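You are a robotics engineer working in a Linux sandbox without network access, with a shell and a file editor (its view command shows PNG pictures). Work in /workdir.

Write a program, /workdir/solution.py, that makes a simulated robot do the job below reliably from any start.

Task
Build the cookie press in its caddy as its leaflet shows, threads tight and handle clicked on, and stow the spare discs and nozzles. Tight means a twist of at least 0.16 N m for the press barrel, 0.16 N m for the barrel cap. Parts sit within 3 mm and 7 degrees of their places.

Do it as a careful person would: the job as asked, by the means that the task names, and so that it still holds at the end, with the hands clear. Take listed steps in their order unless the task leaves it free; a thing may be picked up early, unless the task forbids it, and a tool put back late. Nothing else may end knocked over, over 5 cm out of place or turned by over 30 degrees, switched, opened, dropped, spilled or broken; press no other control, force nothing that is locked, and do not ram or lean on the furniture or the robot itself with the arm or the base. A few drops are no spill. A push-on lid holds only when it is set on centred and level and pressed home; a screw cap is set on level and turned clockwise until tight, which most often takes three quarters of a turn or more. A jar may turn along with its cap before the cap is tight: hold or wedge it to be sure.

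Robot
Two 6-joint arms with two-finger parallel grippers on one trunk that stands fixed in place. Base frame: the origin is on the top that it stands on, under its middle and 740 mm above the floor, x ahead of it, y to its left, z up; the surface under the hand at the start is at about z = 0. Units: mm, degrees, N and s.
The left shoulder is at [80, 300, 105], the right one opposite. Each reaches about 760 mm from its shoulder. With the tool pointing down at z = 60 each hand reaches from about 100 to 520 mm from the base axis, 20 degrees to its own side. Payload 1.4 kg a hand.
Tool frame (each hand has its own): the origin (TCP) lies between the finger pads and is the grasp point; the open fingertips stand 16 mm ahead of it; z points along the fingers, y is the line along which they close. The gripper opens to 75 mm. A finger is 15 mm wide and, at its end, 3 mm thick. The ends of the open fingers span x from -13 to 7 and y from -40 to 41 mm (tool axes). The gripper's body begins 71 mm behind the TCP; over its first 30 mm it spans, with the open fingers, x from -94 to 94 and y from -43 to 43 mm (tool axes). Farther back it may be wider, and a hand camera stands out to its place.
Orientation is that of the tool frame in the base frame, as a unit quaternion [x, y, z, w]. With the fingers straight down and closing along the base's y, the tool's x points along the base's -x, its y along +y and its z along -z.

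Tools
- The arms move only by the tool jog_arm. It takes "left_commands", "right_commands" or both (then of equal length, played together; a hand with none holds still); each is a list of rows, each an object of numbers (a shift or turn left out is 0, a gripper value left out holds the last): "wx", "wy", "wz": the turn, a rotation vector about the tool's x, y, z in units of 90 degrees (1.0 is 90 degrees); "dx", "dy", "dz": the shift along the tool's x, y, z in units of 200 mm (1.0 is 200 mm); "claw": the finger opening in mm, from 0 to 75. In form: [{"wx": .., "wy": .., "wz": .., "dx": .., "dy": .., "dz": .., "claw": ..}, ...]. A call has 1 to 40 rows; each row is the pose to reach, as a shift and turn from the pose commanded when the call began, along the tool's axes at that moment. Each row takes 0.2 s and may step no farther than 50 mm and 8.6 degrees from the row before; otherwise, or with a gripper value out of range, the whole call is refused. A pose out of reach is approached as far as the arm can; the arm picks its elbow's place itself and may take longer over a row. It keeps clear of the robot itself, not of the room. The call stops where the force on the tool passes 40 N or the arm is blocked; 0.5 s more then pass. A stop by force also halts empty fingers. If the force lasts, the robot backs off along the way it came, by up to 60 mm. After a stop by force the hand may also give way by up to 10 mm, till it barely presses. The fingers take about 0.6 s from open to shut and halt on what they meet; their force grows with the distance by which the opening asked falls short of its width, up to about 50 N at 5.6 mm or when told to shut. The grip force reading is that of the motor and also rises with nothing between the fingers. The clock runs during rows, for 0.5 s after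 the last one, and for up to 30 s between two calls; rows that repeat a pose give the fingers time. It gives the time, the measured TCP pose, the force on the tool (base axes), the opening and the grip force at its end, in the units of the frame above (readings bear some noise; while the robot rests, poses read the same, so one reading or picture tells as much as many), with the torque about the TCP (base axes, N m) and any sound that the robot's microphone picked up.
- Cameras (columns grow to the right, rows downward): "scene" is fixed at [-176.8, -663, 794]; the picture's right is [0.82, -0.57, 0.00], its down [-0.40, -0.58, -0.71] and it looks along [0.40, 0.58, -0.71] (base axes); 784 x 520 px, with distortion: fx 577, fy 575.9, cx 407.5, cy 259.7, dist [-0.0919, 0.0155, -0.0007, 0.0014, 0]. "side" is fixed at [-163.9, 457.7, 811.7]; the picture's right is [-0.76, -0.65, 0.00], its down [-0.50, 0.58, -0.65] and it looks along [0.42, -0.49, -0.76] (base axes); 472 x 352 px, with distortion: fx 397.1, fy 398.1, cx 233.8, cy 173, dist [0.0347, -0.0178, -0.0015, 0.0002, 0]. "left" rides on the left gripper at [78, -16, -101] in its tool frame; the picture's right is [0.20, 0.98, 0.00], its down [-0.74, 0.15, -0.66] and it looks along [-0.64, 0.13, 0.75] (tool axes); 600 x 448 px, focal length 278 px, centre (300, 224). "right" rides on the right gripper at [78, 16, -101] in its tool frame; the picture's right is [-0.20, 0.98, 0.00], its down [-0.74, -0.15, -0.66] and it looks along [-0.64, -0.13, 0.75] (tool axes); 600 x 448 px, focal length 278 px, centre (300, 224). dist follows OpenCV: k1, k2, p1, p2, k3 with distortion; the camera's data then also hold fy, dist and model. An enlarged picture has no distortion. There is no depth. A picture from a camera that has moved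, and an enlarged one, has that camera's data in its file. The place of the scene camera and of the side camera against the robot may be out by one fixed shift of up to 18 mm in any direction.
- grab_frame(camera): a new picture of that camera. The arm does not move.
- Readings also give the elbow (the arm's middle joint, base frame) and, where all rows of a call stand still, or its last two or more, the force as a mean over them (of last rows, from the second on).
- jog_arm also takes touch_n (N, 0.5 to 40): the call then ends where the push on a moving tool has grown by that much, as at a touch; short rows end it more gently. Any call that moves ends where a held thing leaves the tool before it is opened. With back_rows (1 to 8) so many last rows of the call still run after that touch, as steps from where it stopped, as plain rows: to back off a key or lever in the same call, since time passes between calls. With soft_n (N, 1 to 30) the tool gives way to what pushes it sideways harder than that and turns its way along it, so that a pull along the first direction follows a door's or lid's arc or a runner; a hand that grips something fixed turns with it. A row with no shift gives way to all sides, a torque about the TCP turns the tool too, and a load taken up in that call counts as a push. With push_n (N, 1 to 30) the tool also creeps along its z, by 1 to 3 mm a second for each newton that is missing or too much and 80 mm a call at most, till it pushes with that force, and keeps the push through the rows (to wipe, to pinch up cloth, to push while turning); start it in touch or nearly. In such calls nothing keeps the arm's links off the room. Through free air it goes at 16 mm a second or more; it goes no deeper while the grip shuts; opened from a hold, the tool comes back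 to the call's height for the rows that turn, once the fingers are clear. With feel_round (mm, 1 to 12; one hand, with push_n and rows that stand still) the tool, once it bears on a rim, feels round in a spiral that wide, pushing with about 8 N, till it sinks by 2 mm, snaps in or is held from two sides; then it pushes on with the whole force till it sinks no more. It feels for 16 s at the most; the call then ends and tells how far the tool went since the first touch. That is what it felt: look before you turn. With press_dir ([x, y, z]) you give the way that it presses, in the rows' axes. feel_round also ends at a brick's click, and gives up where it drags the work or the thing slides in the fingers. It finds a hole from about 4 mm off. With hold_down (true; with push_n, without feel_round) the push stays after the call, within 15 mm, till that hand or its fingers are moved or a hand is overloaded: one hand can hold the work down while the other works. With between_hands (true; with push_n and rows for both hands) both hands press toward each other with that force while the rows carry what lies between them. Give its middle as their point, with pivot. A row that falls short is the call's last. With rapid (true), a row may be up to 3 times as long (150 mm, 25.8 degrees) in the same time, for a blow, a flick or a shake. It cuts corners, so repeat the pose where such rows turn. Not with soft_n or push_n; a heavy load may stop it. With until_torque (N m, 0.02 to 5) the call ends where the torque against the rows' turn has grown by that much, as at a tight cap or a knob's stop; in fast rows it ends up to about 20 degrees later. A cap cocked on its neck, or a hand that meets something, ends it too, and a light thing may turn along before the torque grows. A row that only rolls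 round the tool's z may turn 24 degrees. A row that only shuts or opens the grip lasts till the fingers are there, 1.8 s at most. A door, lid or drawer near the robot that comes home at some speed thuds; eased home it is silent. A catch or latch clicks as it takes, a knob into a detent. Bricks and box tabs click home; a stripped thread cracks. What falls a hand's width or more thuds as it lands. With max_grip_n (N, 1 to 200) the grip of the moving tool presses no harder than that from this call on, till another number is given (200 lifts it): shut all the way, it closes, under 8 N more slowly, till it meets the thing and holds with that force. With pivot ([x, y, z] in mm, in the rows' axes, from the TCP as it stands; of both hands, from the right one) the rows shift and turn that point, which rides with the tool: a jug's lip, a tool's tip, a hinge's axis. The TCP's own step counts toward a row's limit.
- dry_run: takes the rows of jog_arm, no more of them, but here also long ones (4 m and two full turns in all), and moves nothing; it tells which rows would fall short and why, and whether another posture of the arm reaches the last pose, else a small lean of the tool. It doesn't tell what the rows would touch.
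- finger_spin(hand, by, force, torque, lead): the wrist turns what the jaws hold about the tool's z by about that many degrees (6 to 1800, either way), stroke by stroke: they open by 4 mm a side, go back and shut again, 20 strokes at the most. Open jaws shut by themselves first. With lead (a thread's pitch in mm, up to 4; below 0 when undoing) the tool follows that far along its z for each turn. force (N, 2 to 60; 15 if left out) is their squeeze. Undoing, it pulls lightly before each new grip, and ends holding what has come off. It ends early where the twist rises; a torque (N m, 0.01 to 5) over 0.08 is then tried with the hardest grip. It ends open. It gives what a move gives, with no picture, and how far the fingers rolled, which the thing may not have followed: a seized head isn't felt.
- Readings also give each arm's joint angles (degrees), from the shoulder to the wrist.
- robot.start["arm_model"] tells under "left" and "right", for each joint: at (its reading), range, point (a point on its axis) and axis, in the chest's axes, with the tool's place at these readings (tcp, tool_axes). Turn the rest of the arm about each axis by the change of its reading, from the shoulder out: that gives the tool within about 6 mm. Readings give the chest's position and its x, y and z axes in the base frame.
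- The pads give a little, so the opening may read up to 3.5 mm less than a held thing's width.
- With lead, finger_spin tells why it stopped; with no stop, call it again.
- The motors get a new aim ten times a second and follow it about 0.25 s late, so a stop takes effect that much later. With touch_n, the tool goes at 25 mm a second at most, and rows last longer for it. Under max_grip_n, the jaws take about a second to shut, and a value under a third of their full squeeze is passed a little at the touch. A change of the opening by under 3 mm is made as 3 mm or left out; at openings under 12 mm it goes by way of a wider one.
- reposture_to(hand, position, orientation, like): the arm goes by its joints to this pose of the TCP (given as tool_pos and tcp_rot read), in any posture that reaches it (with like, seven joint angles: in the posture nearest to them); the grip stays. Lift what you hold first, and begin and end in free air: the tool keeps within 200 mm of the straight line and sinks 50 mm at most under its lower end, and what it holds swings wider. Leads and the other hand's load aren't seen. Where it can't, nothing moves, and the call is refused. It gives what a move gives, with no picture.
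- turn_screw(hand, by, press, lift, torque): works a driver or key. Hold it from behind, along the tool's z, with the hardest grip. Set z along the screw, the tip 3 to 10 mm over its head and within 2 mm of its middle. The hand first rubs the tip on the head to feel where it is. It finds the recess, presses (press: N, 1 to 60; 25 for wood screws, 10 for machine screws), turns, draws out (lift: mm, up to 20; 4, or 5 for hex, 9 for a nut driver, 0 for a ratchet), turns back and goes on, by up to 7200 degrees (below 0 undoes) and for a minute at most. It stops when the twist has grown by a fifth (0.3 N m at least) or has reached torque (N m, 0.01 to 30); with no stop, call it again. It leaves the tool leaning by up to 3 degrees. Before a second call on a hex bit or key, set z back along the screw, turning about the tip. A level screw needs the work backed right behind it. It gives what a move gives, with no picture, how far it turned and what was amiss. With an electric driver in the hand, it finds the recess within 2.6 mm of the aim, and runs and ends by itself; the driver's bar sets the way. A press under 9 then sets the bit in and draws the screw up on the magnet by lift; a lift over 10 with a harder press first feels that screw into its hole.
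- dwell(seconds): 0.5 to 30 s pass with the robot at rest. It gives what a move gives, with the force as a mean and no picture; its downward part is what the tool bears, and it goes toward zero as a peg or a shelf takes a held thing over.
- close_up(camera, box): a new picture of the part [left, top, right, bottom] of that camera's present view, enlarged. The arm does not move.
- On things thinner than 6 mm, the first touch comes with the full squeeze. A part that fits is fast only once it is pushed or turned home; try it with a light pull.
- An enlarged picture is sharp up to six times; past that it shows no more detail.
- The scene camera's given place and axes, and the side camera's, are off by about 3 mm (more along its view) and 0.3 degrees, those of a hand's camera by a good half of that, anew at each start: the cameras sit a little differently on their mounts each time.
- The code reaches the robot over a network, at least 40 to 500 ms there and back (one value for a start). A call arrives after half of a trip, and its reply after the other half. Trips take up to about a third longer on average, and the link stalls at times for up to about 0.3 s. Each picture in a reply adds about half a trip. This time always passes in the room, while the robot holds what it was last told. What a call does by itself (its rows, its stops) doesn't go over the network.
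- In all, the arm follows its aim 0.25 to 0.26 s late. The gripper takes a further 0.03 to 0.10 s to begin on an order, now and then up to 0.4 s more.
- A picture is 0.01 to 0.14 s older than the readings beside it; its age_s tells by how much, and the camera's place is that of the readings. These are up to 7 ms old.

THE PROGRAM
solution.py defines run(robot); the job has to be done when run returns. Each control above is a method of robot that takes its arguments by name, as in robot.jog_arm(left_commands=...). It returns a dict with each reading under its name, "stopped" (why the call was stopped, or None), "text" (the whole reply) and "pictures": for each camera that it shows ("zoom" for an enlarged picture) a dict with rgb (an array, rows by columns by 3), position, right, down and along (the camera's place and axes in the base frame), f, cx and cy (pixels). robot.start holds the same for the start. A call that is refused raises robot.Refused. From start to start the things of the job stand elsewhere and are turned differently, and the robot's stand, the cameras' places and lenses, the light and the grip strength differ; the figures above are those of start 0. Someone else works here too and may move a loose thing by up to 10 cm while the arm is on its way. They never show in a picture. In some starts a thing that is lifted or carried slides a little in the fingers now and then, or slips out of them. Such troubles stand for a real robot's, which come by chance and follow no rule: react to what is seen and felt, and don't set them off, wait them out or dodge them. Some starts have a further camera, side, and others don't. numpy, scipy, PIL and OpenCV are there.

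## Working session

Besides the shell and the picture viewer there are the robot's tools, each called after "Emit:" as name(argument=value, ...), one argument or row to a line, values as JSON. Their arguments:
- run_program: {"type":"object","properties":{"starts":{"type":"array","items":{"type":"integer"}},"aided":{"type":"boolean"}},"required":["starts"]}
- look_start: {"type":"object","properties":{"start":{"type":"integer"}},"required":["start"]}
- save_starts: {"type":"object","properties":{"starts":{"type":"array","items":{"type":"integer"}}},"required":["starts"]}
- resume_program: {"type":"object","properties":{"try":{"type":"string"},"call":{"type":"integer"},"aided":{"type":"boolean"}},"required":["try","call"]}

Start 0 reads:
time_s: 0.0
left_tool_pos: [399.6, 296.2, 102.3]
left_tcp_rot: [0.0, 1.0, -0.003, -0.004]
left_ft_force: [-1.1, -0.5, -0.1]
left_torque: [0.02, 0.01, 0.03]
left_opening: 75.0
left_gripper_force: 0.0
left_joint angles: [0.4, 25.5, 0.0, 78.5, 76.5, 89.7, 0.4]
left_elbow: [193.9, 299.0, 343.1]
right_tool_pos: [398.9, -296.5, 118.8]
right_tcp_rot: [0.001, 1.0, 0.002, -0.014]
right_ft_force: [-0.7, 0.3, -0.7]
right_torque: [0.02, -0.01, 0.02]
right_opening: 75.0
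right_gripper_force: 0.0
right_joint angles: [0.4, 26.6, 0.0, 73.4, 81.6, 89.8, 0.4]
right_elbow: [197.9, -299.0, 341.1]
chest position: [-0.2, 0.0, 105.1]
chest axes: [[1.0, 0.0, 0.0], [0.0, 1.0, 0.0], [0.0, 0.0, 1.0]]
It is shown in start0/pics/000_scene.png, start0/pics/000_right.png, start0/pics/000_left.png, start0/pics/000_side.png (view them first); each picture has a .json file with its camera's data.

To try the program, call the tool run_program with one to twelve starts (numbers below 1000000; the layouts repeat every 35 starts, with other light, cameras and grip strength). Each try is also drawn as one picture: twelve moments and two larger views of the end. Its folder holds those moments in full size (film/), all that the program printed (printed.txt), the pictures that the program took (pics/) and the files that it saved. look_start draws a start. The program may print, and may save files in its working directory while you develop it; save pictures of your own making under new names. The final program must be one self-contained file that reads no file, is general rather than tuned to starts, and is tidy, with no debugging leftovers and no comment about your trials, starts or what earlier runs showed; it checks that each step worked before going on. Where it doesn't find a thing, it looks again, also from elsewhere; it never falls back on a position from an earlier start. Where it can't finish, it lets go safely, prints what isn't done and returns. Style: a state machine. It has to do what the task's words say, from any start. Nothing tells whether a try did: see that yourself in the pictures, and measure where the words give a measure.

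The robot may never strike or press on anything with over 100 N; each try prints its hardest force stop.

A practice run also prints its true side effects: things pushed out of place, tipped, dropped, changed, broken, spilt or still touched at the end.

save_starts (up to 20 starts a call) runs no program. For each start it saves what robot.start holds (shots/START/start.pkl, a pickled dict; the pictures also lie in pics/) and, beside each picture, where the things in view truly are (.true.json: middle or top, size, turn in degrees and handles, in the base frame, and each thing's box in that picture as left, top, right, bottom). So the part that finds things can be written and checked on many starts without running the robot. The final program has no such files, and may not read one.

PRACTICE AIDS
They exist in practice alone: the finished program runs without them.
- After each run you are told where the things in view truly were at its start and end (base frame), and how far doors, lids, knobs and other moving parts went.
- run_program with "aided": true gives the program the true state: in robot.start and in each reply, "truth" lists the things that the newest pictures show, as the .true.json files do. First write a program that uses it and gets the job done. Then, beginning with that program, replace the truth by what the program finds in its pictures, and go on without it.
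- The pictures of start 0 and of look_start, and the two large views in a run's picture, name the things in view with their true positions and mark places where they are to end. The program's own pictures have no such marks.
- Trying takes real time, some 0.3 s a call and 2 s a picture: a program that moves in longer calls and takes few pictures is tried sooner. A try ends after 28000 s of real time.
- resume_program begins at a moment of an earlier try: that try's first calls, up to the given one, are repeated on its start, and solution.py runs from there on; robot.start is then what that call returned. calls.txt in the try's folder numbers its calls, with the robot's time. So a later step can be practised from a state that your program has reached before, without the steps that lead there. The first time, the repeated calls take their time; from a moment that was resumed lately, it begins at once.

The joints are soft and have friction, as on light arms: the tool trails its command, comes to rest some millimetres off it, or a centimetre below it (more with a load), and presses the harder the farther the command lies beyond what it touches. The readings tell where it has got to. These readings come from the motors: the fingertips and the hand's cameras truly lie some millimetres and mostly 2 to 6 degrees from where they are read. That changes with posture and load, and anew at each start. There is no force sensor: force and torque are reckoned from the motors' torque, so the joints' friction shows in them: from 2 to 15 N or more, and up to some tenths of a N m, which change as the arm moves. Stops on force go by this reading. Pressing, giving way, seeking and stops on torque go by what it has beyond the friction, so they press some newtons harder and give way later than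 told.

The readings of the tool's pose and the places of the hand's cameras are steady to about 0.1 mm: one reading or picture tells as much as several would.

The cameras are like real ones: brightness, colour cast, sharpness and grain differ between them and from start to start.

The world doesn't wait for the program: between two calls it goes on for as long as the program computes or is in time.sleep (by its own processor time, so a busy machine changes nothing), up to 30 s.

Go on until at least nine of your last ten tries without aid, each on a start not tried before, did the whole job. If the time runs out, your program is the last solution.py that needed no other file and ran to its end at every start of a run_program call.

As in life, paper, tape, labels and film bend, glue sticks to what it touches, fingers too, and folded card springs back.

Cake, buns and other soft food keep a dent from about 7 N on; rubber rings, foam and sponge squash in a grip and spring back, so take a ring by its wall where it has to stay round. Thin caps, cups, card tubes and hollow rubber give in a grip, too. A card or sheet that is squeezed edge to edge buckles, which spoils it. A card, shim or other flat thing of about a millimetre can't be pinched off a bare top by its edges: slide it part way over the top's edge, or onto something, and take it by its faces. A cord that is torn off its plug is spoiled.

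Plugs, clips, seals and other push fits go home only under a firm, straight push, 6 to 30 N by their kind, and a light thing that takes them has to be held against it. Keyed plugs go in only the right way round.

```bash
cd /workdir; ls -laR . | head -50; cat start0/pics/*.json; nproc; free -g; python3 -V; pip list 2>/dev/null
```

```text
.:
total 16
drwxr-xr-x  4 agent agent 4096 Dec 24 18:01 .
drwxr-xr-x 22 root  root  4096 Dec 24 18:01 ..
drwxr-xr-x  2 agent agent 4096 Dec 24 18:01 pics
drwxr-xr-x  3 agent agent 4096 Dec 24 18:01 start0

./pics:
total 8
drwxr-xr-x 2 agent agent 4096 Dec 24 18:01 .
drwxr-xr-x 4 agent agent 4096 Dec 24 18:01 ..

./start0:
total 12
drwxr-xr-x 3 agent agent 4096 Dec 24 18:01 .
drwxr-xr-x 4 agent agent 4096 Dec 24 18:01 ..
drwxr-xr-x 2 agent agent 4096 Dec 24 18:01 pics

./start0/pics:
total 1596
drwxr-xr-x 2 agent agent   4096 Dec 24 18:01 .
drwxr-xr-x 3 agent agent   4096 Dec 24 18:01 ..
-rw-r--r-- 1 agent agent    196 Jan  1  1970 000_left.json
-rw-r--r-- 1 agent agent 317978 Jan  1  1970 000_left.png
-rw-r--r-- 1 agent agent    197 Jan  1  1970 000_right.json
-rw-r--r-- 1 agent agent 386268 Jan  1  1970 000_right.png
-rw-r--r-- 1 agent agent    274 Jan  1  1970 000_scene.json
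-rw-r--r-- 1 agent agent 586441 Jan  1  1970 000_scene.png
-rw-r--r-- 1 agent agent    276 Jan  1  1970 000_side.json
-rw-r--r-- 1 agent agent 308267 Jan  1  1970 000_side.png
{"position": [323.1, 280.7, 202.6], "right": [-0.2027, 0.9792, -0.0056], "down": [0.7436, 0.1577, 0.6498], "along": [0.6372, 0.1275, -0.7601], "f": 278.2, "cx": 300.0, "cy": 224.0, "age_s": 0.023}{"position": [324.0, -280.7, 222.2], "right": [0.2044, 0.9789, -0.003], "down": [0.7562, -0.1559, 0.6355], "along": [0.6216, -0.1321, -0.7721], "f": 278.2, "cx": 300.0, "cy": 224.0, "age_s": 0.016}{"position": [-176.8, -663.0, 794.0], "right": [0.8207, -0.5714, 0.0], "down": [-0.4041, -0.5804, -0.707], "along": [0.404, 0.5802, -0.7072], "f": 577.0, "cx": 407.5, "cy": 259.7, "fy": 575.9, "dist": [-0.0919, 0.0155, -0.0007, 0.0014, 0], "model": "radial", "age_s": 0.034}{"position": [-163.9, 457.7, 811.7], "right": [-0.7596, -0.6504, 0.0], "down": [-0.4958, 0.5791, -0.6472], "along": [0.4209, -0.4916, -0.7623], "f": 397.1, "cx": 233.8, "cy": 173.0, "fy": 398.1, "dist": [0.0347, -0.0178, -0.0015, 0.0002, 0], "model": "radial", "age_s": 0.016}2
               total        used        free      shared  buff/cache   available
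Mem:               3           0           3           0           0           3
Swap:              0           0           0
Python 3.13.15
```

View /workdir/start0/pics/000_scene.png

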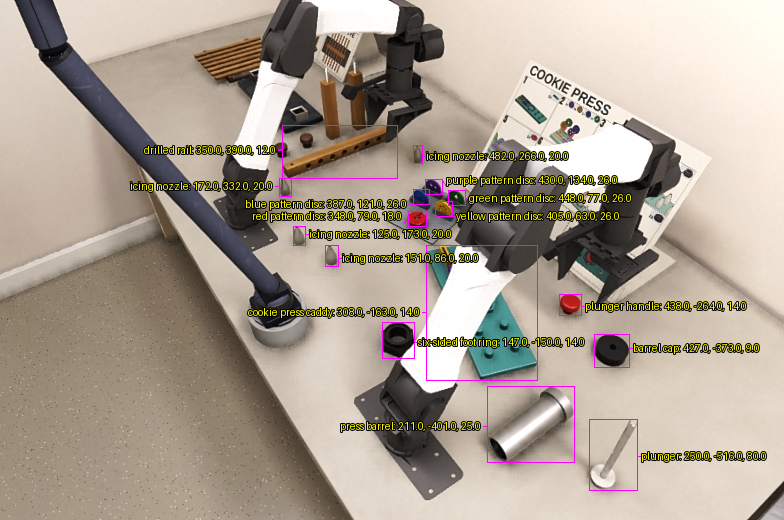

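View /workdir/start0/pics/000_right.png

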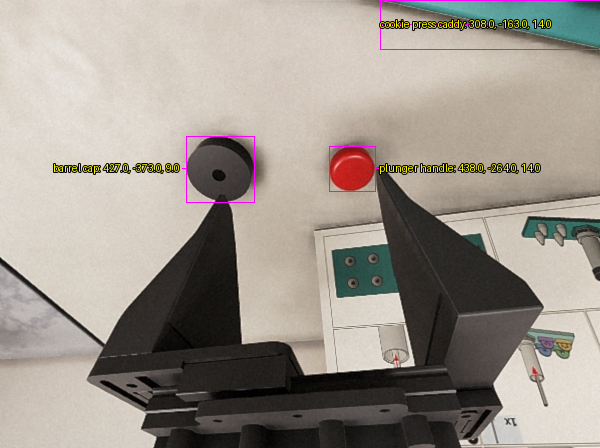

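View /workdir/start0/pics/000_left.png

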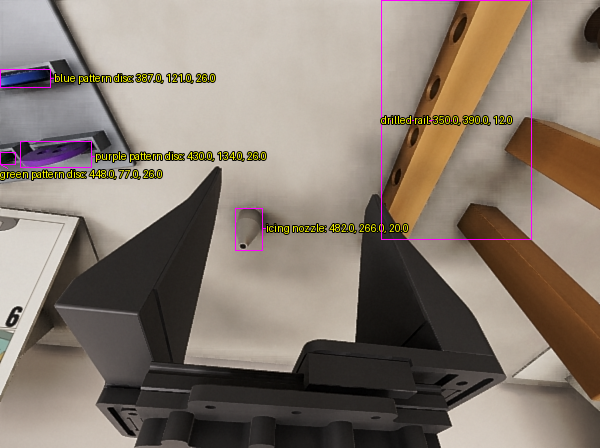

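View /workdir/start0/pics/000_side.png

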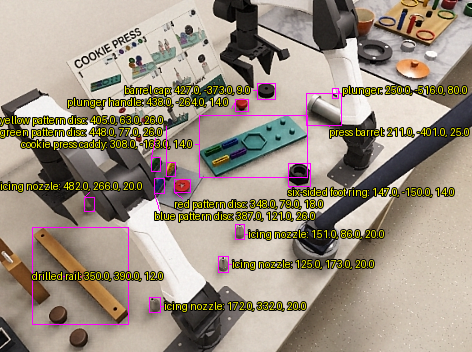

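Emit:
save_starts(
  starts=[0,1,2,3,4,5,6,7,8,9,10,11,12,13,14,15,16,17,18,19],
)

```text
shots/0: start.pkl, pics/000_scene.true.json, pics/000_right.true.json, pics/000_left.true.json, pics/000_side.true.json
shots/1: start.pkl, pics/000_scene.true.json, pics/000_right.true.json, pics/000_left.true.json, pics/000_side.true.json
shots/2: start.pkl, pics/000_scene.true.json, pics/000_right.true.json, pics/000_left.true.json, pics/000_side.true.json
shots/3: start.pkl, pics/000_scene.true.json, pics/000_right.true.json, pics/000_left.true.json, pics/000_side.true.json
shots/4: start.pkl, pics/000_scene.true.json, pics/000_right.true.json, pics/000_left.true.json, pics/000_side.true.json
shots/5: start.pkl, pics/000_scene.true.json, pics/000_right.true.json, pics/000_left.true.json, pics/000_side.true.json
shots/6: start.pkl, pics/000_scene.true.json, pics/000_right.true.json, pics/000_left.true.json, pics/000_side.true.json
shots/7: start.pkl, pics/000_scene.true.json, pics/000_right.true.json, pics/000_left.true.json, pics/000_side.true.json
shots/8: start.pkl, pics/000_scene.true.json, pics/000_right.true.json, pics/000_left.true.json, pics/000_side.true.json
shots/9: start.pkl, pics/000_scene.true.json, pics/000_right.true.json, pics/000_left.true.json, pics/000_side.true.json
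shots/10: start.pkl, pics/000_scene.true.json, pics/000_right.true.json, pics/000_left.true.json, pics/000_side.true.json
shots/11: start.pkl, pics/000_scene.true.json, pics/000_right.true.json, pics/000_left.true.json, pics/000_side.true.json
shots/12: start.pkl, pics/000_scene.true.json, pics/000_right.true.json, pics/000_left.true.json, pics/000_side.true.json
shots/13: start.pkl, pics/000_scene.true.json, pics/000_right.true.json, pics/000_left.true.json, pics/000_side.true.json
shots/14: start.pkl, pics/000_scene.true.json, pics/000_right.true.json, pics/000_left.true.json, pics/000_side.true.json
shots/15: start.pkl, pics/000_scene.true.json, pics/000_right.true.json, pics/000_left.true.json, pics/000_side.true.json
shots/16: start.pkl, pics/000_scene.true.json, pics/000_right.true.json, pics/000_left.true.json, pics/000_side.true.json
shots/17: start.pkl, pics/000_scene.true.json, pics/000_right.true.json, pics/000_left.true.json, pics/000_side.true.json
shots/18: start.pkl, pics/000_scene.true.json, pics/000_right.true.json, pics/000_left.true.json, pics/000_side.true.json
shots/19: start.pkl, pics/000_scene.true.json, pics/000_right.true.json, pics/000_left.true.json, pics/000_side.true.json
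```

Emit:
save_starts(
  starts=[20,21,22,23,24,25,26,27,28,29,30,31,32,33,34],
)

```text
shots/20: start.pkl, pics/000_scene.true.json, pics/000_right.true.json, pics/000_left.true.json, pics/000_side.true.json
shots/21: start.pkl, pics/000_scene.true.json, pics/000_right.true.json, pics/000_left.true.json, pics/000_side.true.json
shots/22: start.pkl, pics/000_scene.true.json, pics/000_right.true.json, pics/000_left.true.json, pics/000_side.true.json
shots/23: start.pkl, pics/000_scene.true.json, pics/000_right.true.json, pics/000_left.true.json, pics/000_side.true.json
shots/24: start.pkl, pics/000_scene.true.json, pics/000_right.true.json, pics/000_left.true.json, pics/000_side.true.json
shots/25: start.pkl, pics/000_scene.true.json, pics/000_right.true.json, pics/000_left.true.json, pics/000_side.true.json
shots/26: start.pkl, pics/000_scene.true.json, pics/000_right.true.json, pics/000_left.true.json, pics/000_side.true.json
shots/27: start.pkl, pics/000_scene.true.json, pics/000_right.true.json, pics/000_left.true.json, pics/000_side.true.json
shots/28: start.pkl, pics/000_scene.true.json, pics/000_right.true.json, pics/000_left.true.json, pics/000_side.true.json
shots/29: start.pkl, pics/000_scene.true.json, pics/000_right.true.json, pics/000_left.true.json, pics/000_side.true.json
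shots/30: start.pkl, pics/000_scene.true.json, pics/000_right.true.json, pics/000_left.true.json, pics/000_side.true.json
shots/31: start.pkl, pics/000_scene.true.json, pics/000_right.true.json, pics/000_left.true.json, pics/000_side.true.json
shots/32: start.pkl, pics/000_scene.true.json, pics/000_right.true.json, pics/000_left.true.json, pics/000_side.true.json
shots/33: start.pkl, pics/000_scene.true.json, pics/000_right.true.json, pics/000_left.true.json, pics/000_side.true.json
shots/34: start.pkl, pics/000_scene.true.json, pics/000_right.true.json, pics/000_left.true.json, pics/000_side.true.json
```

```bash
cd /workdir; mkdir -p dev; cat > dev/lay.py <<'E'
import json,glob,pickle
for s in range(35):
    T={}
    for f in glob.glob(f'shots/{s}/pics/*.true.json'):
        for t in json.load(open(f))['things']:
            T[(t['name'],tuple(t['centre']))]=t
    d=pickle.load(open(f'shots/{s}/start.pkl','rb'))
    o=[]
    for k,t in sorted(T.items()):
        n=t['name'].replace(' pattern disc','').replace('cookie press ','').replace('icing nozzle','N').replace('six-sided foot ','').replace('press ','').replace('barrel cap','cap').replace('plunger handle','hdl')
        c=t['centre']
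        x=f"{n}({c[0]:.0f},{c[1]:.0f}"
        if n in('caddy','barrel') or ('disc' in t['name'] and t['tilt']<45): x+=f" y{t['yaw']:.0f} t{t['tilt']}"
        elif t['tilt']>10 and 'disc' not in t['name']: x+=f" T{t['tilt']}"
        o.append(x+')')
    print(s,'side' in d['pictures'],' '.join(o))
E
python3 dev/lay.py | head -14
python3 - <<'E'
import json,glob,collections
S=collections.defaultdict(set)
for f in glob.glob('/workdir/shots/*/pics/*.true.json'):
    for t in json.load(open(f))['things']:
        S[t['name']].add((tuple(t['size']),t['tilt'],t['centre'][2]))
for k,v in S.items(): print(k,v)
E
```

```text
0 True cap(427,-373) blue(387,121) caddy(308,-163 y-109 t0) drilled rail(350,390) green(448,77) N(125,173) N(151,86) N(172,332) N(482,266) plunger(250,-516) hdl(438,-264) barrel(211,-401 y-179 t93) purple(430,134) red(348,79 y-73 t0) ring(147,-150) yellow(405,63)
1 True cap(143,-381) blue(379,85) caddy(283,-197 y-89 t0) green(413,18) N(111,-139) N(183,-290) N(220,58) N(385,193) plunger(332,-618) hdl(207,-591) barrel(417,-209 y6 t93) purple(424,77) red(325,65 y-100 t0) ring(348,-412) square post(370,370) yellow(369,25)
2 True cap(402,-420) blue(362,211) caddy(210,-105 y-41 t0) disc drainer(367,183 y-69 t0) green(425,171) N(191,118) N(232,311) N(341,61) N(509,249) plunger(409,-21) hdl(401,-312) barrel(421,-167 y108 t93) purple(404,227) red(325,166 y-69 t0) ring(166,-368) yellow(383,155)
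3 True cap(117,-100) blue(364,259) caddy(291,-5 y-90 t0) disc drainer(361,230 y-87 t0) green(413,201) N(114,94) N(187,64) N(366,325) N(408,380) plunger(442,-271) hdl(199,-346) barrel(404,42 y-92 t93) purple(409,261) red(316,228 y-87 t0) ring(239,-229) yellow(368,199)
4 True cap(173,-106) blue(399,287) caddy(294,6 y-87 t0) disc drainer(395,259 y-90 t0) green(445,227) N(200,396) N(346,360) N(380,-35) N(401,116) plunger(412,-255) hdl(172,-227) barrel(446,-160 y179 t93) purple(444,287) red(350,259 y-90 t0) ring(140,41) yellow(400,227)
5 True cap(255,-236) blue(424,303) caddy(250,1 y-129 t0) disc drainer(415,276 y-97 t0) green(461,238) N(162,231) N(304,195) N(436,167) N(480,6) plunger(419,-120) hdl(484,-288) barrel(226,-371 y-93 t93) purple(468,298) red(371,281 y-97 t0) ring(350,-292) yellow(417,244)
6 True cap(529,-371) blue(387,220) caddy(337,-72 y17 t0) disc drainer(383,192 y-88 t0) green(434,162) N(114,-1) N(291,95) N(411,52) N(615,175) plunger(431,-233) hdl(192,-415) barrel(179,-232 y121 t93) purple(432,222) red(338,190 y-88 t0) ring(267,-498) yellow(389,160)
7 True cap(187,-371) blue(270,240) caddy(267,-21 y31 t0) disc drainer(268,212 y-86 t0) drilled rail(300,440) green(320,184) N(-14,204) N(392,193) N(412,315) plunger(173,-188) hdl(343,-272) barrel(447,-436 y2 t93) purple(315,244) red(223,208 y-86 t0) ring(293,-375) yellow(275,181)
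8 True cap(375,-530) blue(334,-29) caddy(280,-318 y169 t0) green(378,-90) N(56,-100) N(158,126) N(195,-91) N(210,32) plunger(282,-639) hdl(294,-476) barrel(101,-514 y120 t93) purple(379,-30) red(283,-57 y-91 t0) ring(562,-645) square post(370,270) yellow(333,-89)
9 True cap(177,-190) blue(336,163) caddy(290,-122 y-91 t0) drilled rail(350,390) green(380,101) N(93,86) N(184,197) N(192,112) N(441,68) plunger(438,-168) hdl(362,-526) barrel(426,-68 y177 t93) purple(381,161) red(286,136 y-92 t0) ring(172,4) yellow(335,103)
10 True cap(318,-46) blue(334,237) caddy(154,-16 y-91 t0) disc drainer(326,209 y-96 t0) green(372,172) N(11,73) N(185,318) N(254,343) N(401,-21) plunger(148,-213) hdl(323,-244) barrel(198,-347 y-42 t93) purple(378,232) red(281,214 y-96 t0) ring(375,-161) yellow(327,177)
11 True cap(159,-306) blue(336,110) caddy(311,-266 y-84 t0) green(352,37) N(112,14) N(156,-192) N(287,-49) N(447,-7) plunger(385,-593) hdl(269,-618) barrel(468,-324 y64 t93) purple(377,91) red(279,105 y-115 t0) ring(103,-479) square post(370,370) yellow(311,56)
12 True cap(106,-167) blue(330,319) caddy(313,37 y-88 t0) disc drainer(327,290 y-85 t0) green(380,263) N(193,98) N(455,329) N(456,257) N(516,452) plunger(501,-315) hdl(387,-334) barrel(354,-203 y143 t93) purple(375,323) red(283,286 y-85 t0) ring(105,23) yellow(335,259)
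13 True cap(186,-322) blue(388,288) caddy(267,2 y-88 t0) disc drainer(381,260 y-94 t0) green(429,225) N(121,53) N(136,-33) N(381,24) N(384,155) plunger(80,-56) hdl(234,-234) barrel(359,-203 y-176 t93) purple(433,285) red(336,263 y-94 t0) ring(375,-401) yellow(384,228)
cookie press caddy {((300.0, 100.0, 28.0), 0, 14.0)}
six-sided foot ring {((52.0, 60.0, 28.0), 0, 14.0)}
red pattern disc {((40.0, 40.0, 4.0), 0, 18.0)}
green pattern disc {((40.0, 40.0, 4.0), 90, 26.0)}
blue pattern disc {((40.0, 40.0, 4.0), 90, 26.0)}
yellow pattern disc {((40.0, 40.0, 4.0), 90, 26.0)}
purple pattern disc {((40.0, 40.0, 4.0), 90, 26.0)}
plunger {((34.0, 34.0, 160.0), 0, 80.0)}
icing nozzle {((22.0, 22.0, 40.0), 0, 20.0)}
press barrel {((55.0, 55.0, 125.0), 93, 25.0)}
barrel cap {((53.0, 53.0, 18.0), 0, 9.0)}
plunger handle {((36.0, 36.0, 27.0), 0, 14.0)}
disc drainer {((124.0, 150.0, 20.0), 0, 10.0)}
square post {((26.0, 26.0, 185.0), 0, 93.0)}
drilled rail {((296.0, 26.0, 24.0), 0, 12.0)}
slate base {((310.0, 110.0, 40.0), 0, 20.0)}
screw knob {((32.0, 32.0, 28.0), 0, 14.0)}Exception ignored on flushing sys.stdout:
BrokenPipeError: [Errno 32] Broken pipe
```

```bash
cd /workdir; python3 - <<'E'
from PIL import Image
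W=Image.new('RGB',(784*2,520*3))
for i,s in enumerate([1,2,3,4,5,6]):
    im=Image.open(f'shots/{s}/pics/000_scene.png'); print(im.size)
    W.paste(im,((i%2)*784,(i//2)*520))
W.save('dev/m.png')
E
```

```text
(784, 520)
(784, 520)
(784, 520)
(784, 520)
(784, 520)
(784, 520)
```

View /workdir/dev/m.png

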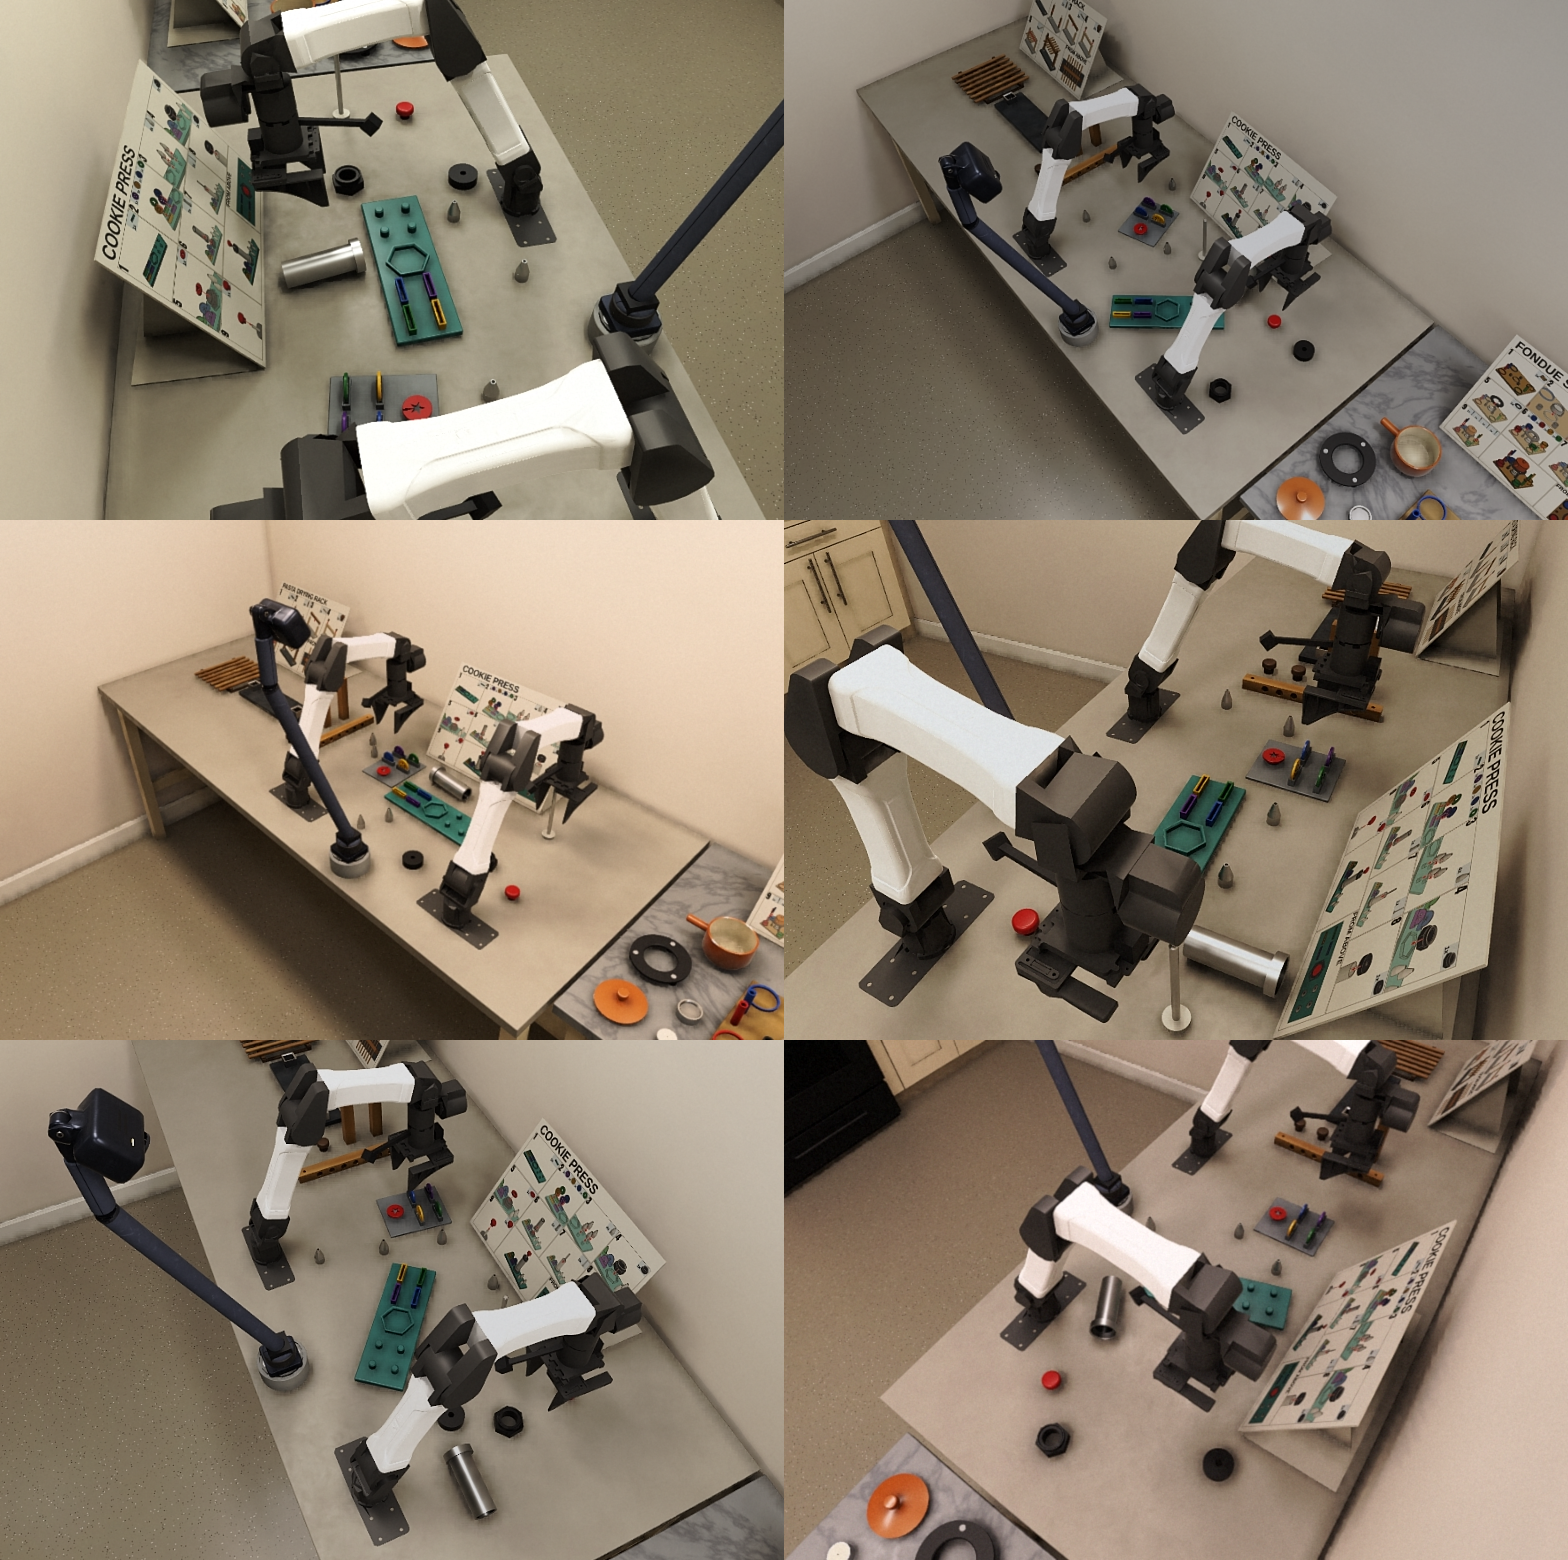

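```bash
cd /workdir; python3 dev/lay.py > dev/lay.txt; tail -21 dev/lay.txt | sed -E 's/(blue|green|purple|yellow|disc drainer)\([^)]*\) ?//g; s/ t93//; s/ t0//g'; python3 - <<'E'
import pickle,numpy as np
for s in range(35):
    d=pickle.load(open(f'/workdir/shots/{s}/start.pkl','rb'))
    p=d['pictures']
    print(s,p['scene']['position'],p['scene']['f'],p['side']['position'] if 'side' in p else None,p['left']['f'],d['left_tool_pos'],d['right_tool_pos'],d['chest position']) if s%3==0 else 0
E
```

```text
14 True cap(192,-77) caddy(300,-20 y-90) N(106,426) N(149,39) N(287,310) N(448,31) plunger(307,-342) hdl(308,-228) barrel(444,-220 y-126) red(361,239 y-77) ring(420,-349) 
15 True cap(411,-247) caddy(300,-120 y-90) drilled rail(350,390) N(95,97) N(214,-118) N(260,236) N(367,318) plunger(139,-432) hdl(125,-113) barrel(427,-45 y-99) red(345,158 y-77) ring(238,-418) 
16 True cap(116,-25) caddy(339,-49 y-101) N(185,229) N(257,247) N(268,348) N(595,183) plunger(203,-428) hdl(347,-347) barrel(214,-54 y71) red(331,201 y-88) ring(442,-411) 
17 True cap(114,-170) caddy(256,36 y177) N(144,256) N(175,180) N(439,365) N(557,283) plunger(383,-311) hdl(259,-315) barrel(384,-170 y145) red(355,250 y-94) ring(248,-146) 
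18 True cap(237,-161) caddy(242,36 y166) N(155,191) N(222,296) N(413,164) N(548,312) plunger(308,218) hdl(323,-226) barrel(514,-289 y-133) red(354,330 y-95) ring(223,-282) 
19 True cap(380,-143) caddy(333,199 y-87) N(73,521) N(157,305) N(169,214) N(257,585) plunger(220,-69) hdl(515,-59) barrel(163,91 y163) red(327,482 y-89) screw knob(230,770) ring(240,-226) 
20 True cap(66,-468) caddy(344,-201 y-87) N(191,-205) N(210,181) N(237,-42) N(441,173) plunger(269,-458) hdl(234,-353) barrel(388,-489 y48) red(349,55 y-100) ring(464,-262) square post(370,370) 
21 True cap(430,-222) caddy(343,63 y1) N(259,244) N(259,415) N(390,153) N(468,260) plunger(235,-62) hdl(394,-53) barrel(134,-119 y125) red(334,416 y-93) ring(376,227) 
22 True cap(181,-301) caddy(233,-56 y-88) N(42,113) N(120,-16) N(230,235) N(418,26) plunger(377,-289) hdl(347,-429) barrel(365,-121 y131) red(316,210 y-105) ring(100,-158) 
23 True cap(371,-534) caddy(291,-208 y-88) N(207,-172) N(228,224) N(392,194) N(398,-198) plunger(310,-442) hdl(110,-464) barrel(436,-350 y-7) red(348,42 y-66) ring(156,-294) square post(370,370) 
24 True cap(221,-704) caddy(309,-403 y-90) N(146,-84) N(423,3) N(424,-458) N(587,-98) plunger(443,-668) hdl(362,-690) barrel(32,-642 y118) red(263,-105 y-114) ring(187,-552) square post(370,170) 
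25 True cap(295,-138) caddy(228,85 y13) N(194,275) N(225,228) N(226,481) N(558,261) plunger(364,-407) hdl(282,-330) barrel(459,-281 y139) red(323,308 y-84) ring(177,-229) 
26 True cap(217,86) caddy(327,-127 y-5) N(123,32) N(271,375) N(282,310) N(324,19) plunger(290,-236) hdl(235,-21) barrel(346,-371 y-82) red(344,157 y-101) ring(196,-295) 
27 True cap(426,-492) caddy(304,-513 y-85) N(163,-471) N(386,-202) N(426,-182) N(441,-298) plunger(503,-798) hdl(410,-611) barrel(93,-585 y115) red(213,-232 y-109) ring(109,-835) slate base(330,300) 
28 True cap(239,-337) caddy(309,-103 y-94) drilled rail(350,390) N(181,-56) N(191,139) N(257,169) N(400,272) plunger(136,-353) hdl(476,-381) barrel(350,-359 y131) red(329,141 y-94) ring(444,-101) 
29 True cap(393,-206) caddy(187,-131 y-97) N(134,195) N(314,-174) N(369,164) N(483,-174) plunger(200,-520) hdl(154,-393) barrel(360,-329 y24) red(324,26 y-82) ring(474,-290) square post(370,370) 
30 True cap(413,30) caddy(295,-60 y-91) N(142,180) N(184,-86) N(256,291) N(310,362) plunger(116,-124) hdl(404,-383) barrel(366,-269 y176) red(324,228 y-93) ring(187,-242) 
31 True cap(387,103) caddy(243,-19 y-98) N(53,151) N(128,-98) N(245,412) N(348,399) plunger(323,-439) hdl(242,-266) barrel(375,-293 y-15) red(258,296 y-109) ring(386,-128) 
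32 True cap(182,-431) caddy(278,-164 y-95) N(136,154) N(232,338) N(313,393) N(543,263) plunger(514,-374) hdl(91,-41) barrel(506,-275 y-169) red(343,206 y-90) ring(327,80) 
33 True cap(425,-163) caddy(300,-120 y-90) drilled rail(350,390) N(115,-97) N(217,-32) N(304,92) N(411,-65) plunger(449,-434) hdl(273,-446) barrel(187,-252 y-62) red(259,195 y-95) ring(427,-311) 
34 True cap(123,-30) caddy(311,-60 y-97) N(115,84) N(192,153) N(209,6) N(479,301) plunger(122,-393) hdl(332,-266) barrel(389,-424 y-1) red(295,210 y-108) ring(436,-191) 
0 [-176.8 -663.   794. ] 577.0 [-163.9  457.7  811.7] 278.2 [399.6, 296.2, 102.3] [398.9, -296.5, 118.8] [-0.2, 0.0, 105.1]
3 [-736.1 -985.8 1119. ] 664.8 [-1124.6  1203.1  1403.6] 278.2 [392.5, 296.1, 116.3] [396.1, -296.3, 121.8] [0.0, -0.1, 105.1]
6 [ 619.2 -578.2  868. ] 500.7 [  76.  -308.7  996. ] 278.2 [394.8, 296.5, 120.2] [398.9, -296.0, 122.1] [0.0, 0.2, 104.8]
9 [-183.   395.1  803.4] 664.8 [ -90.9 -711.   803.9] 278.2 [398.3, 296.2, 112.0] [398.5, -297.1, 118.7] [-0.1, 0.1, 105.1]
12 [ -2.2 553.9 889.4] 664.8 [-247.6  961.7 1469. ] 278.2 [398.2, 296.2, 106.9] [399.2, -296.1, 116.7] [-0.1, 0.1, 104.9]
15 [-357.7  950.2 1299.5] 664.8 [-144.3 -563.7  781.8] 278.2 [396.9, 296.2, 112.2] [399.3, -296.2, 118.8] [-0.0, -0.2, 104.9]
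18 [  -1.2 -571.1  832.2] 618.8 [-363.6  755.6  976.6] 278.2 [396.0, 296.3, 104.5] [400.6, -296.7, 118.8] [0.1, 0.1, 105.0]
21 [ -70.7 -472.   761.4] 664.8 [ -393.5 -1014.6  1174.4] 278.2 [397.6, 296.3, 112.3] [398.6, -296.5, 118.9] [0.0, 0.0, 105.1]
24 [-119.2  495.8 1224.8] 664.8 [  379.7 -1007.3   762.5] 278.2 [397.6, 296.0, 112.1] [399.2, -296.2, 118.7] [-0.2, 0.0, 104.9]
27 [ -485.7 -1212.4   893.5] 664.8 [-107.7 -755.3 1035.5] 278.2 [397.9, 297.1, 112.5] [398.7, -296.5, 118.8] [-0.0, 0.1, 105.1]
30 [-217.2 -618.6  755.7] 664.8 [-117.4  -50.1 1055.5] 278.2 [392.9, 296.4, 115.0] [399.1, -296.0, 119.0] [0.0, -0.1, 104.9]
33 [-73.1 260.4 873. ] 635.4 [ -68.3 -977.4 1463.5] 278.2 [398.8, 295.7, 112.5] [397.8, -296.2, 119.9] [-0.1, 0.0, 105.2]
```

```bash
cd /workdir; cat > solution.py <<'E'
import numpy as np
from PIL import Image
def run(robot):
    r=robot.close_up(camera='scene',box=[460,50,720,260])
    print(r['text']); print(r.keys())
    z=r['pictures']['zoom']; print({k:(v if k!='rgb' else v.shape) for k,v in z.items()})
    r=robot.close_up(camera='side',box=[50,10,230,150])
    r=robot.grab_frame(camera='left'); print(r['text'],r.keys())
    r=robot.close_up(camera='right',box=[150,100,400,250]);print(r['text'])
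    z=r['pictures']['zoom']; print({k:(v if k!='rgb' else v.shape) for k,v in z.items()})
    r=robot.close_up(camera='right',box=[0,0,600,448]);print(r['text'])
    z=r['pictures']['zoom']; print({k:(v if k!='rgb' else v.shape) for k,v in z.items()})
    r=robot.jog_arm(left_commands=[{'dz':-0.2},{'dz':-0.4}],right_commands=[{'dz':-0.2},{'dz':-0.4}])
    print(r['text'],r.keys(), r['pictures'].keys())
    r=robot.dwell(seconds=1); print(r['text'],r.keys())
    r=robot.dry_run(left_commands=[{'dx':-2.0},{'dx':1.0,'wy':0.5}]); print(r['text'],r.keys())
    print([m for m in dir(robot) if not m.startswith('_')])
E
```

```text
(no output)
```

Emit:
run_program(
  starts=[0],
  aided=true,
)

```text
start 0: the program ran to its end; ended at 4 s after 8 calls; force stops 0; side effects: none; picture: runs/003_start0/film.png
truly, at the start (base frame, mm): cookie press caddy middle [308.0, -163.0, 14.0], turned -109.0 degrees; six-sided foot ring middle [147.0, -150.0, 14.0], turned 30.0 degrees; red pattern disc middle [348.0, 79.0, 18.0], turned -73.0 degrees; green pattern disc middle [448.0, 77.0, 26.0], turned -73.0 degrees; blue pattern disc middle [387.0, 121.0, 26.0], turned -73.0 degrees; yellow pattern disc middle [405.0, 63.0, 26.0], turned -73.0 degrees; purple pattern disc middle [430.0, 134.0, 26.0], turned -73.0 degrees; plunger middle [250.0, -516.0, 80.0], turned -49.0 degrees; icing nozzle middle [172.0, 332.0, 20.0], turned 110.0 degrees; icing nozzle middle [151.0, 86.0, 20.0], turned 4.0 degrees; icing nozzle middle [125.0, 173.0, 20.0], turned 139.0 degrees; icing nozzle middle [482.0, 266.0, 20.0], turned 84.0 degrees; press barrel middle [211.0, -401.0, 25.0], turned -179.0 degrees; barrel cap middle [427.0, -373.0, 9.0], turned -73.0 degrees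; plunger handle middle [438.0, -264.0, 14.0], turned 179.0 degrees; drilled rail middle [350.0, 390.0, 12.0], turned 0.0 degrees
truly, at the end (base frame, mm): cookie press caddy middle [308.0, -163.0, 14.0], turned -109.0 degrees; six-sided foot ring middle [147.0, -150.0, 14.0], turned 30.0 degrees; red pattern disc middle [348.0, 79.0, 18.0], turned -73.0 degrees; green pattern disc middle [448.0, 77.0, 26.0], turned -73.0 degrees; blue pattern disc middle [387.0, 121.0, 26.0], turned -73.0 degrees; yellow pattern disc middle [405.0, 63.0, 26.0], turned -73.0 degrees; purple pattern disc middle [430.0, 134.0, 26.0], turned -73.0 degrees; plunger middle [250.0, -516.0, 80.0], turned -49.0 degrees; icing nozzle middle [172.0, 332.0, 20.0], turned 110.0 degrees; icing nozzle middle [151.0, 86.0, 20.0], turned 4.0 degrees; icing nozzle middle [125.0, 173.0, 20.0], turned 139.0 degrees; icing nozzle middle [482.0, 266.0, 20.0], turned 84.0 degrees; press barrel middle [211.0, -401.0, 25.0], turned -179.0 degrees; barrel cap middle [427.0, -373.0, 9.0], turned -73.0 degrees; plunger handle middle [438.0, -264.0, 14.0], turned 179.0 degrees; drilled rail middle [350.0, 390.0, 12.0], turned 0.0 degrees
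t_gripper_force: 0.0
right_joint angles: [0.5, 27.2, 0.0, 66.5, 87.6, 89.7, 0.5]
right_elbow: [200.0, -298.9, 340.1]
right hand out of reach, approached as far as the arm can: row 1 (row 1: joint 4 at its end (1 is at the shoulder); short by 15.0 mm and 0.0 degrees)
left joints allow a turn about the tool's z of: [120.0, -120.0]
right joints allow a turn about the tool's z of: [120.0, -120.0]
chest position: [-0.2, 0.0, 105.1]
chest axes: [[1.0, 0.0, 0.0], [0.0, 1.0, 0.0], [0.0, 0.0, 1.0]] dict_keys(['stopped', 'text', 'time_s', 'left_tool_pos', 'left_tcp_rot', 'left_ft_force', 'left_torque', 'left_opening', 'left_gripper_force', 'left_joint angles', 'left_elbow', 'right_tool_pos', 'right_tcp_rot', 'right_ft_force', 'right_torque', 'right_opening', 'right_gripper_force', 'right_joint angles', 'right_elbow', 'right hand out of reach, approached as far as the arm can', "left joints allow a turn about the tool's z of", "right joints allow a turn about the tool's z of", 'chest position', 'chest axes', 'truth', 'pictures']) dict_keys([])
time_s: 4.0
left_tool_pos: [406.2, 295.9, 142.9]
left_tcp_rot: [0.0, 1.0, -0.003, 0.015]
left_ft_force: [-2.1, 0.5, -0.5]
left_mean force: [-1.47, 0.19, -0.64]
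left_torque: [-0.01, -0.1, 0.02]
left_opening: 75.0
left_gripper_force: 0.1
left_joint angles: [0.4, 25.6, 0.0, 68.6, 84.0, 89.6, 0.4]
left_elbow: [193.9, 299.0, 343.1]
right_tool_pos: [400.2, -296.6, 145.1]
right_tcp_rot: [0.001, 1.0, 0.002, -0.009]
right_ft_force: [-2.1, -0.1, -1.9]
right_mean force: [-1.48, 0.08, -0.71]
right_torque: [0.0, -0.04, 0.01]
right_opening: 75.0
right_gripper_force: 0.0
right_joint angles: [0.4, 27.1, 0.0, 66.5, 87.5, 89.7, 0.5]
right_elbow: [200.0, -298.9, 340.1]
chest position: [-0.2, 0.0, 105.1]
chest axes: [[1.0, 0.0, 0.0], [0.0, 1.0, 0.0], [0.0, 0.0, 1.0]] dict_keys(['stopped', 'text', 'time_s', 'left_tool_pos', 'left_tcp_rot', 'left_ft_force', 'left_mean force', 'left_torque', 'left_opening', 'left_gripper_force', 'left_joint angles', 'left_elbow', 'right_tool_pos', 'right_tcp_rot', 'right_ft_force', 'right_mean force', 'right_torque', 'right_opening', 'right_gripper_force', 'right_joint angles', 'right_elbow', 'chest position', 'chest axes', 'truth', 'pictures'])
left hand would fall short: row 1, 2 (row 1: joint 4 at its end (1 is at the shoulder); short by 381.0 mm and 0.0 degrees; no clear posture reaches the last pose from here) dict_keys(['stopped', 'text', 'left hand would fall short', 'truth', 'pictures'])
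['Refused', 'start']
```

```bash
cd /workdir; ls -R runs/003_start0 | head -50; cat runs/003_start0/calls.txt; head -c 3500 runs/003_start0/printed.txt
```

```text
runs/003_start0:
calls.txt
film
film.png
pics
printed.txt
solution.py

runs/003_start0/film:
00_0s.png
01_0s.png
02_0s.png
03_0s.png
04_0s.png
05_0s.png
06_4s.png
07_4s.png
08_4s.png
09_4s.png
10_4s.png
11_4s.png

runs/003_start0/pics:
000_left.json
000_left.png
000_right.json
000_right.png
000_scene.json
000_scene.png
000_side.json
000_side.png
001_zoom.json
001_zoom.png
002_zoom.json
002_zoom.png
003_left.json
003_left.png
004_zoom.json
004_zoom.png
005_zoom.json
005_zoom.png
1 0.1 s close_up
2 0.4 s close_up
3 0.7 s grab_frame
4 0.9 s close_up
5 1.2 s close_up
6 2.3 s jog_arm
7 4.0 s dwell
8 4.1 s dry_run
2.38 times; it has an f, cx and cy of its own
dict_keys(['stopped', 'text', '2.38 times; it has an f, cx and cy of its own', 'truth', 'pictures'])
{'position': array([-176.8, -663. ,  794. ]), 'right': array([ 0.8207, -0.5714,  0.    ]), 'down': array([-0.4041, -0.5804, -0.707 ]), 'along': array([ 0.404 ,  0.5802, -0.7072]), 'f': 1375.2, 'cx': -56.8, 'cy': 519.4, 'age_s': 0.031, 'rgb': (521, 784, 3)}
taken dict_keys(['stopped', 'text', 'taken', 'truth', 'pictures'])
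2.40 times; it has an f, cx and cy of its own
{'position': array([ 324.1, -280.6,  222.2]), 'right': array([ 0.2039,  0.979 , -0.0028]), 'down': array([ 0.7561, -0.1556,  0.6356]), 'along': array([ 0.6219, -0.1318, -0.772 ]), 'f': 667.7, 'cx': 360.0, 'cy': 341.6, 'age_s': 0.037, 'rgb': (448, 600, 3)}
1.00 times; it has an f, cx and cy of its own
{'position': array([ 324.1, -280.6,  222.2]), 'right': array([ 0.2039,  0.979 , -0.0028]), 'down': array([ 0.7561, -0.1556,  0.6356]), 'along': array([ 0.6219, -0.1318, -0.772 ]), 'f': 278.2, 'cx': 300.0, 'cy': 224.0, 'age_s': 0.042, 'rgb': (448, 600, 3)}
time_s: 2.3
left_tool_pos: [406.1, 295.9, 142.8]
left_tcp_rot: [0.0, 1.0, -0.003, 0.015]
left_ft_force: [-3.4, -0.2, -1.1]
left_torque: [0.02, -0.15, -0.02]
left_opening: 75.0
left_gripper_force: 0.1
left_joint angles: [0.4, 25.7, 0.0, 68.6, 84.1, 89.6, 0.4]
left_elbow: [193.9, 299.0, 343.1]
right_tool_pos: [399.5, -295.7, 145.2]
right_tcp_rot: [-0.001, 1.0, 0.002, -0.011]
right_ft_force: [-2.5, -0.3, -2.0]
right_torque: [-0.01, -0.06, 0.01]
right_opening: 75.0
right_gripper_force: 0.0
right_joint angles: [0.5, 27.2, 0.0, 66.5, 87.6, 89.7, 0.5]
right_elbow: [200.0, -298.9, 340.1]
right hand out of reach, approached as far as the arm can: row 1 (row 1: joint 4 at its end (1 is at the shoulder); short by 15.0 mm and 0.0 degrees)
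left joints allow a turn about the tool's z of: [120.0, -120.0]
right joints allow a turn about the tool's z of: [120.0, -120.0]
chest position: [-0.2, 0.0, 105.1]
chest axes: [[1.0, 0.0, 0.0], [0.0, 1.0, 0.0], [0.0, 0.0, 1.0]] dict_keys(['stopped', 'text', 'time_s', 'left_tool_pos', 'left_tcp_rot', 'left_ft_force', 'left_torque', 'left_opening', 'left_gripper_force', 'left_joint angles', 'left_elbow', 'right_tool_pos', 'right_tcp_rot', 'right_ft_force', 'right_torque', 'right_opening', 'right_gripper_force', 'right_joint angles', 'right_elbow', 'right hand out of reach, approached as far as the arm can', "left joints allow a turn about the tool's z of", "right joints allow a turn about the tool's z of", 'chest position', 'chest axes', 'truth', 'pictures']) dict_keys([])
time_s: 4.0
left_tool_pos: [406.2, 295.9, 142.9]
left_tcp_rot: [0.0, 1.0, -0.003, 0.015]
left_ft_force: [-2.1, 0.5, -0.5]
left_mean force: [-1.47, 0.19, -0.64]
left_torque: [-0.01, -0.1, 0.02]
left_opening: 75.0
left_gripper_force: 0.1
left_joint angles: [0.4, 25.6, 0.0, 68.6, 84.0, 89.6, 0.4]
left_elbow: [193.9, 299.0, 343.1]
right_tool_pos: [400.2, -296.6, 145.1]
right_tcp_rot: [0.001, 1.0, 0.002, -0.009]
right_ft_force: [-2.1, -0.1, -1.9]
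right_mean force: [-1.48, 0.08, -0.71]
right_torque: [0.0, -0.04, 0.01]
right_opening: 75.0
right_gripper_force: 0.0
right_joint angles: [0.4, 27.1, 0.0, 66.5, 87.5, 89.7, 0.5]
right_elbow: [200.0, -298.9, 340.1]
chest position: [-0.2, 0.0, 105.1]
chest axes: [[1.0, 0.0, 0.0], [0.0, 1.0, 0.0], [0.0, 0.0, 1.0]] dict_keys(['stopped', 'text', 'time_s', 'left_tool_pos', 'left_tcp_rot', 'left_ft_force', 'left_mean force', 'left_torque', 'left_opening', 'left_gr
```

View /workdir/runs/003_start0/pics/002_zoom.png

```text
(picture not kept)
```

View /workdir/runs/003_start0/film.png

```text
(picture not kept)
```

```bash
cd /workdir; cat > solution.py <<'E'
import numpy as np
from PIL import Image
def run(robot):
    ims=[]
    for cx,cy in [(100,68),(130,55),(160,45),(188,33),(120,108),(150,95),(180,82),(205,68),(140,140),(175,122),(210,100),(255,145)]:
        w=36 if cx!=255 else 70
        r=robot.close_up(camera='side',box=[cx-w,cy-w*3//4,cx+w,cy+w*3//4])
        ims.append(r['pictures']['zoom']['rgb'])
    Image.fromarray(np.vstack([np.hstack(ims[i*3:i*3+3]) for i in range(4)])).save('leaf.png')
E
```

```text
(no output)
```

Emit:
run_program(
  starts=[0],
  aided=true,
)

```text
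start 0: the program ran to its end; ended at 3 s after 12 calls; force stops 0; side effects: none; picture: runs/004_start0/film.png
truly, at the start (base frame, mm): cookie press caddy middle [308.0, -163.0, 14.0], turned -109.0 degrees; six-sided foot ring middle [147.0, -150.0, 14.0], turned 30.0 degrees; red pattern disc middle [348.0, 79.0, 18.0], turned -73.0 degrees; green pattern disc middle [448.0, 77.0, 26.0], turned -73.0 degrees; blue pattern disc middle [387.0, 121.0, 26.0], turned -73.0 degrees; yellow pattern disc middle [405.0, 63.0, 26.0], turned -73.0 degrees; purple pattern disc middle [430.0, 134.0, 26.0], turned -73.0 degrees; plunger middle [250.0, -516.0, 80.0], turned -49.0 degrees; icing nozzle middle [172.0, 332.0, 20.0], turned 110.0 degrees; icing nozzle middle [151.0, 86.0, 20.0], turned 4.0 degrees; icing nozzle middle [125.0, 173.0, 20.0], turned 139.0 degrees; icing nozzle middle [482.0, 266.0, 20.0], turned 84.0 degrees; press barrel middle [211.0, -401.0, 25.0], turned -179.0 degrees; barrel cap middle [427.0, -373.0, 9.0], turned -73.0 degrees; plunger handle middle [438.0, -264.0, 14.0], turned 179.0 degrees; drilled rail middle [350.0, 390.0, 12.0], turned 0.0 degrees
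truly, at the end (base frame, mm): cookie press caddy middle [308.0, -163.0, 14.0], turned -109.0 degrees; six-sided foot ring middle [147.0, -150.0, 14.0], turned 30.0 degrees; red pattern disc middle [348.0, 79.0, 18.0], turned -73.0 degrees; green pattern disc middle [448.0, 77.0, 26.0], turned -73.0 degrees; blue pattern disc middle [387.0, 121.0, 26.0], turned -73.0 degrees; yellow pattern disc middle [405.0, 63.0, 26.0], turned -73.0 degrees; purple pattern disc middle [430.0, 134.0, 26.0], turned -73.0 degrees; plunger middle [250.0, -516.0, 80.0], turned -49.0 degrees; icing nozzle middle [172.0, 332.0, 20.0], turned 110.0 degrees; icing nozzle middle [151.0, 86.0, 20.0], turned 4.0 degrees; icing nozzle middle [125.0, 173.0, 20.0], turned 139.0 degrees; icing nozzle middle [482.0, 266.0, 20.0], turned 84.0 degrees; press barrel middle [211.0, -401.0, 25.0], turned -179.0 degrees; barrel cap middle [427.0, -373.0, 9.0], turned -73.0 degrees; plunger handle middle [438.0, -264.0, 14.0], turned 179.0 degrees; drilled rail middle [350.0, 390.0, 12.0], turned 0.0 degrees
```

View /workdir/runs/004_start0/leaf.png

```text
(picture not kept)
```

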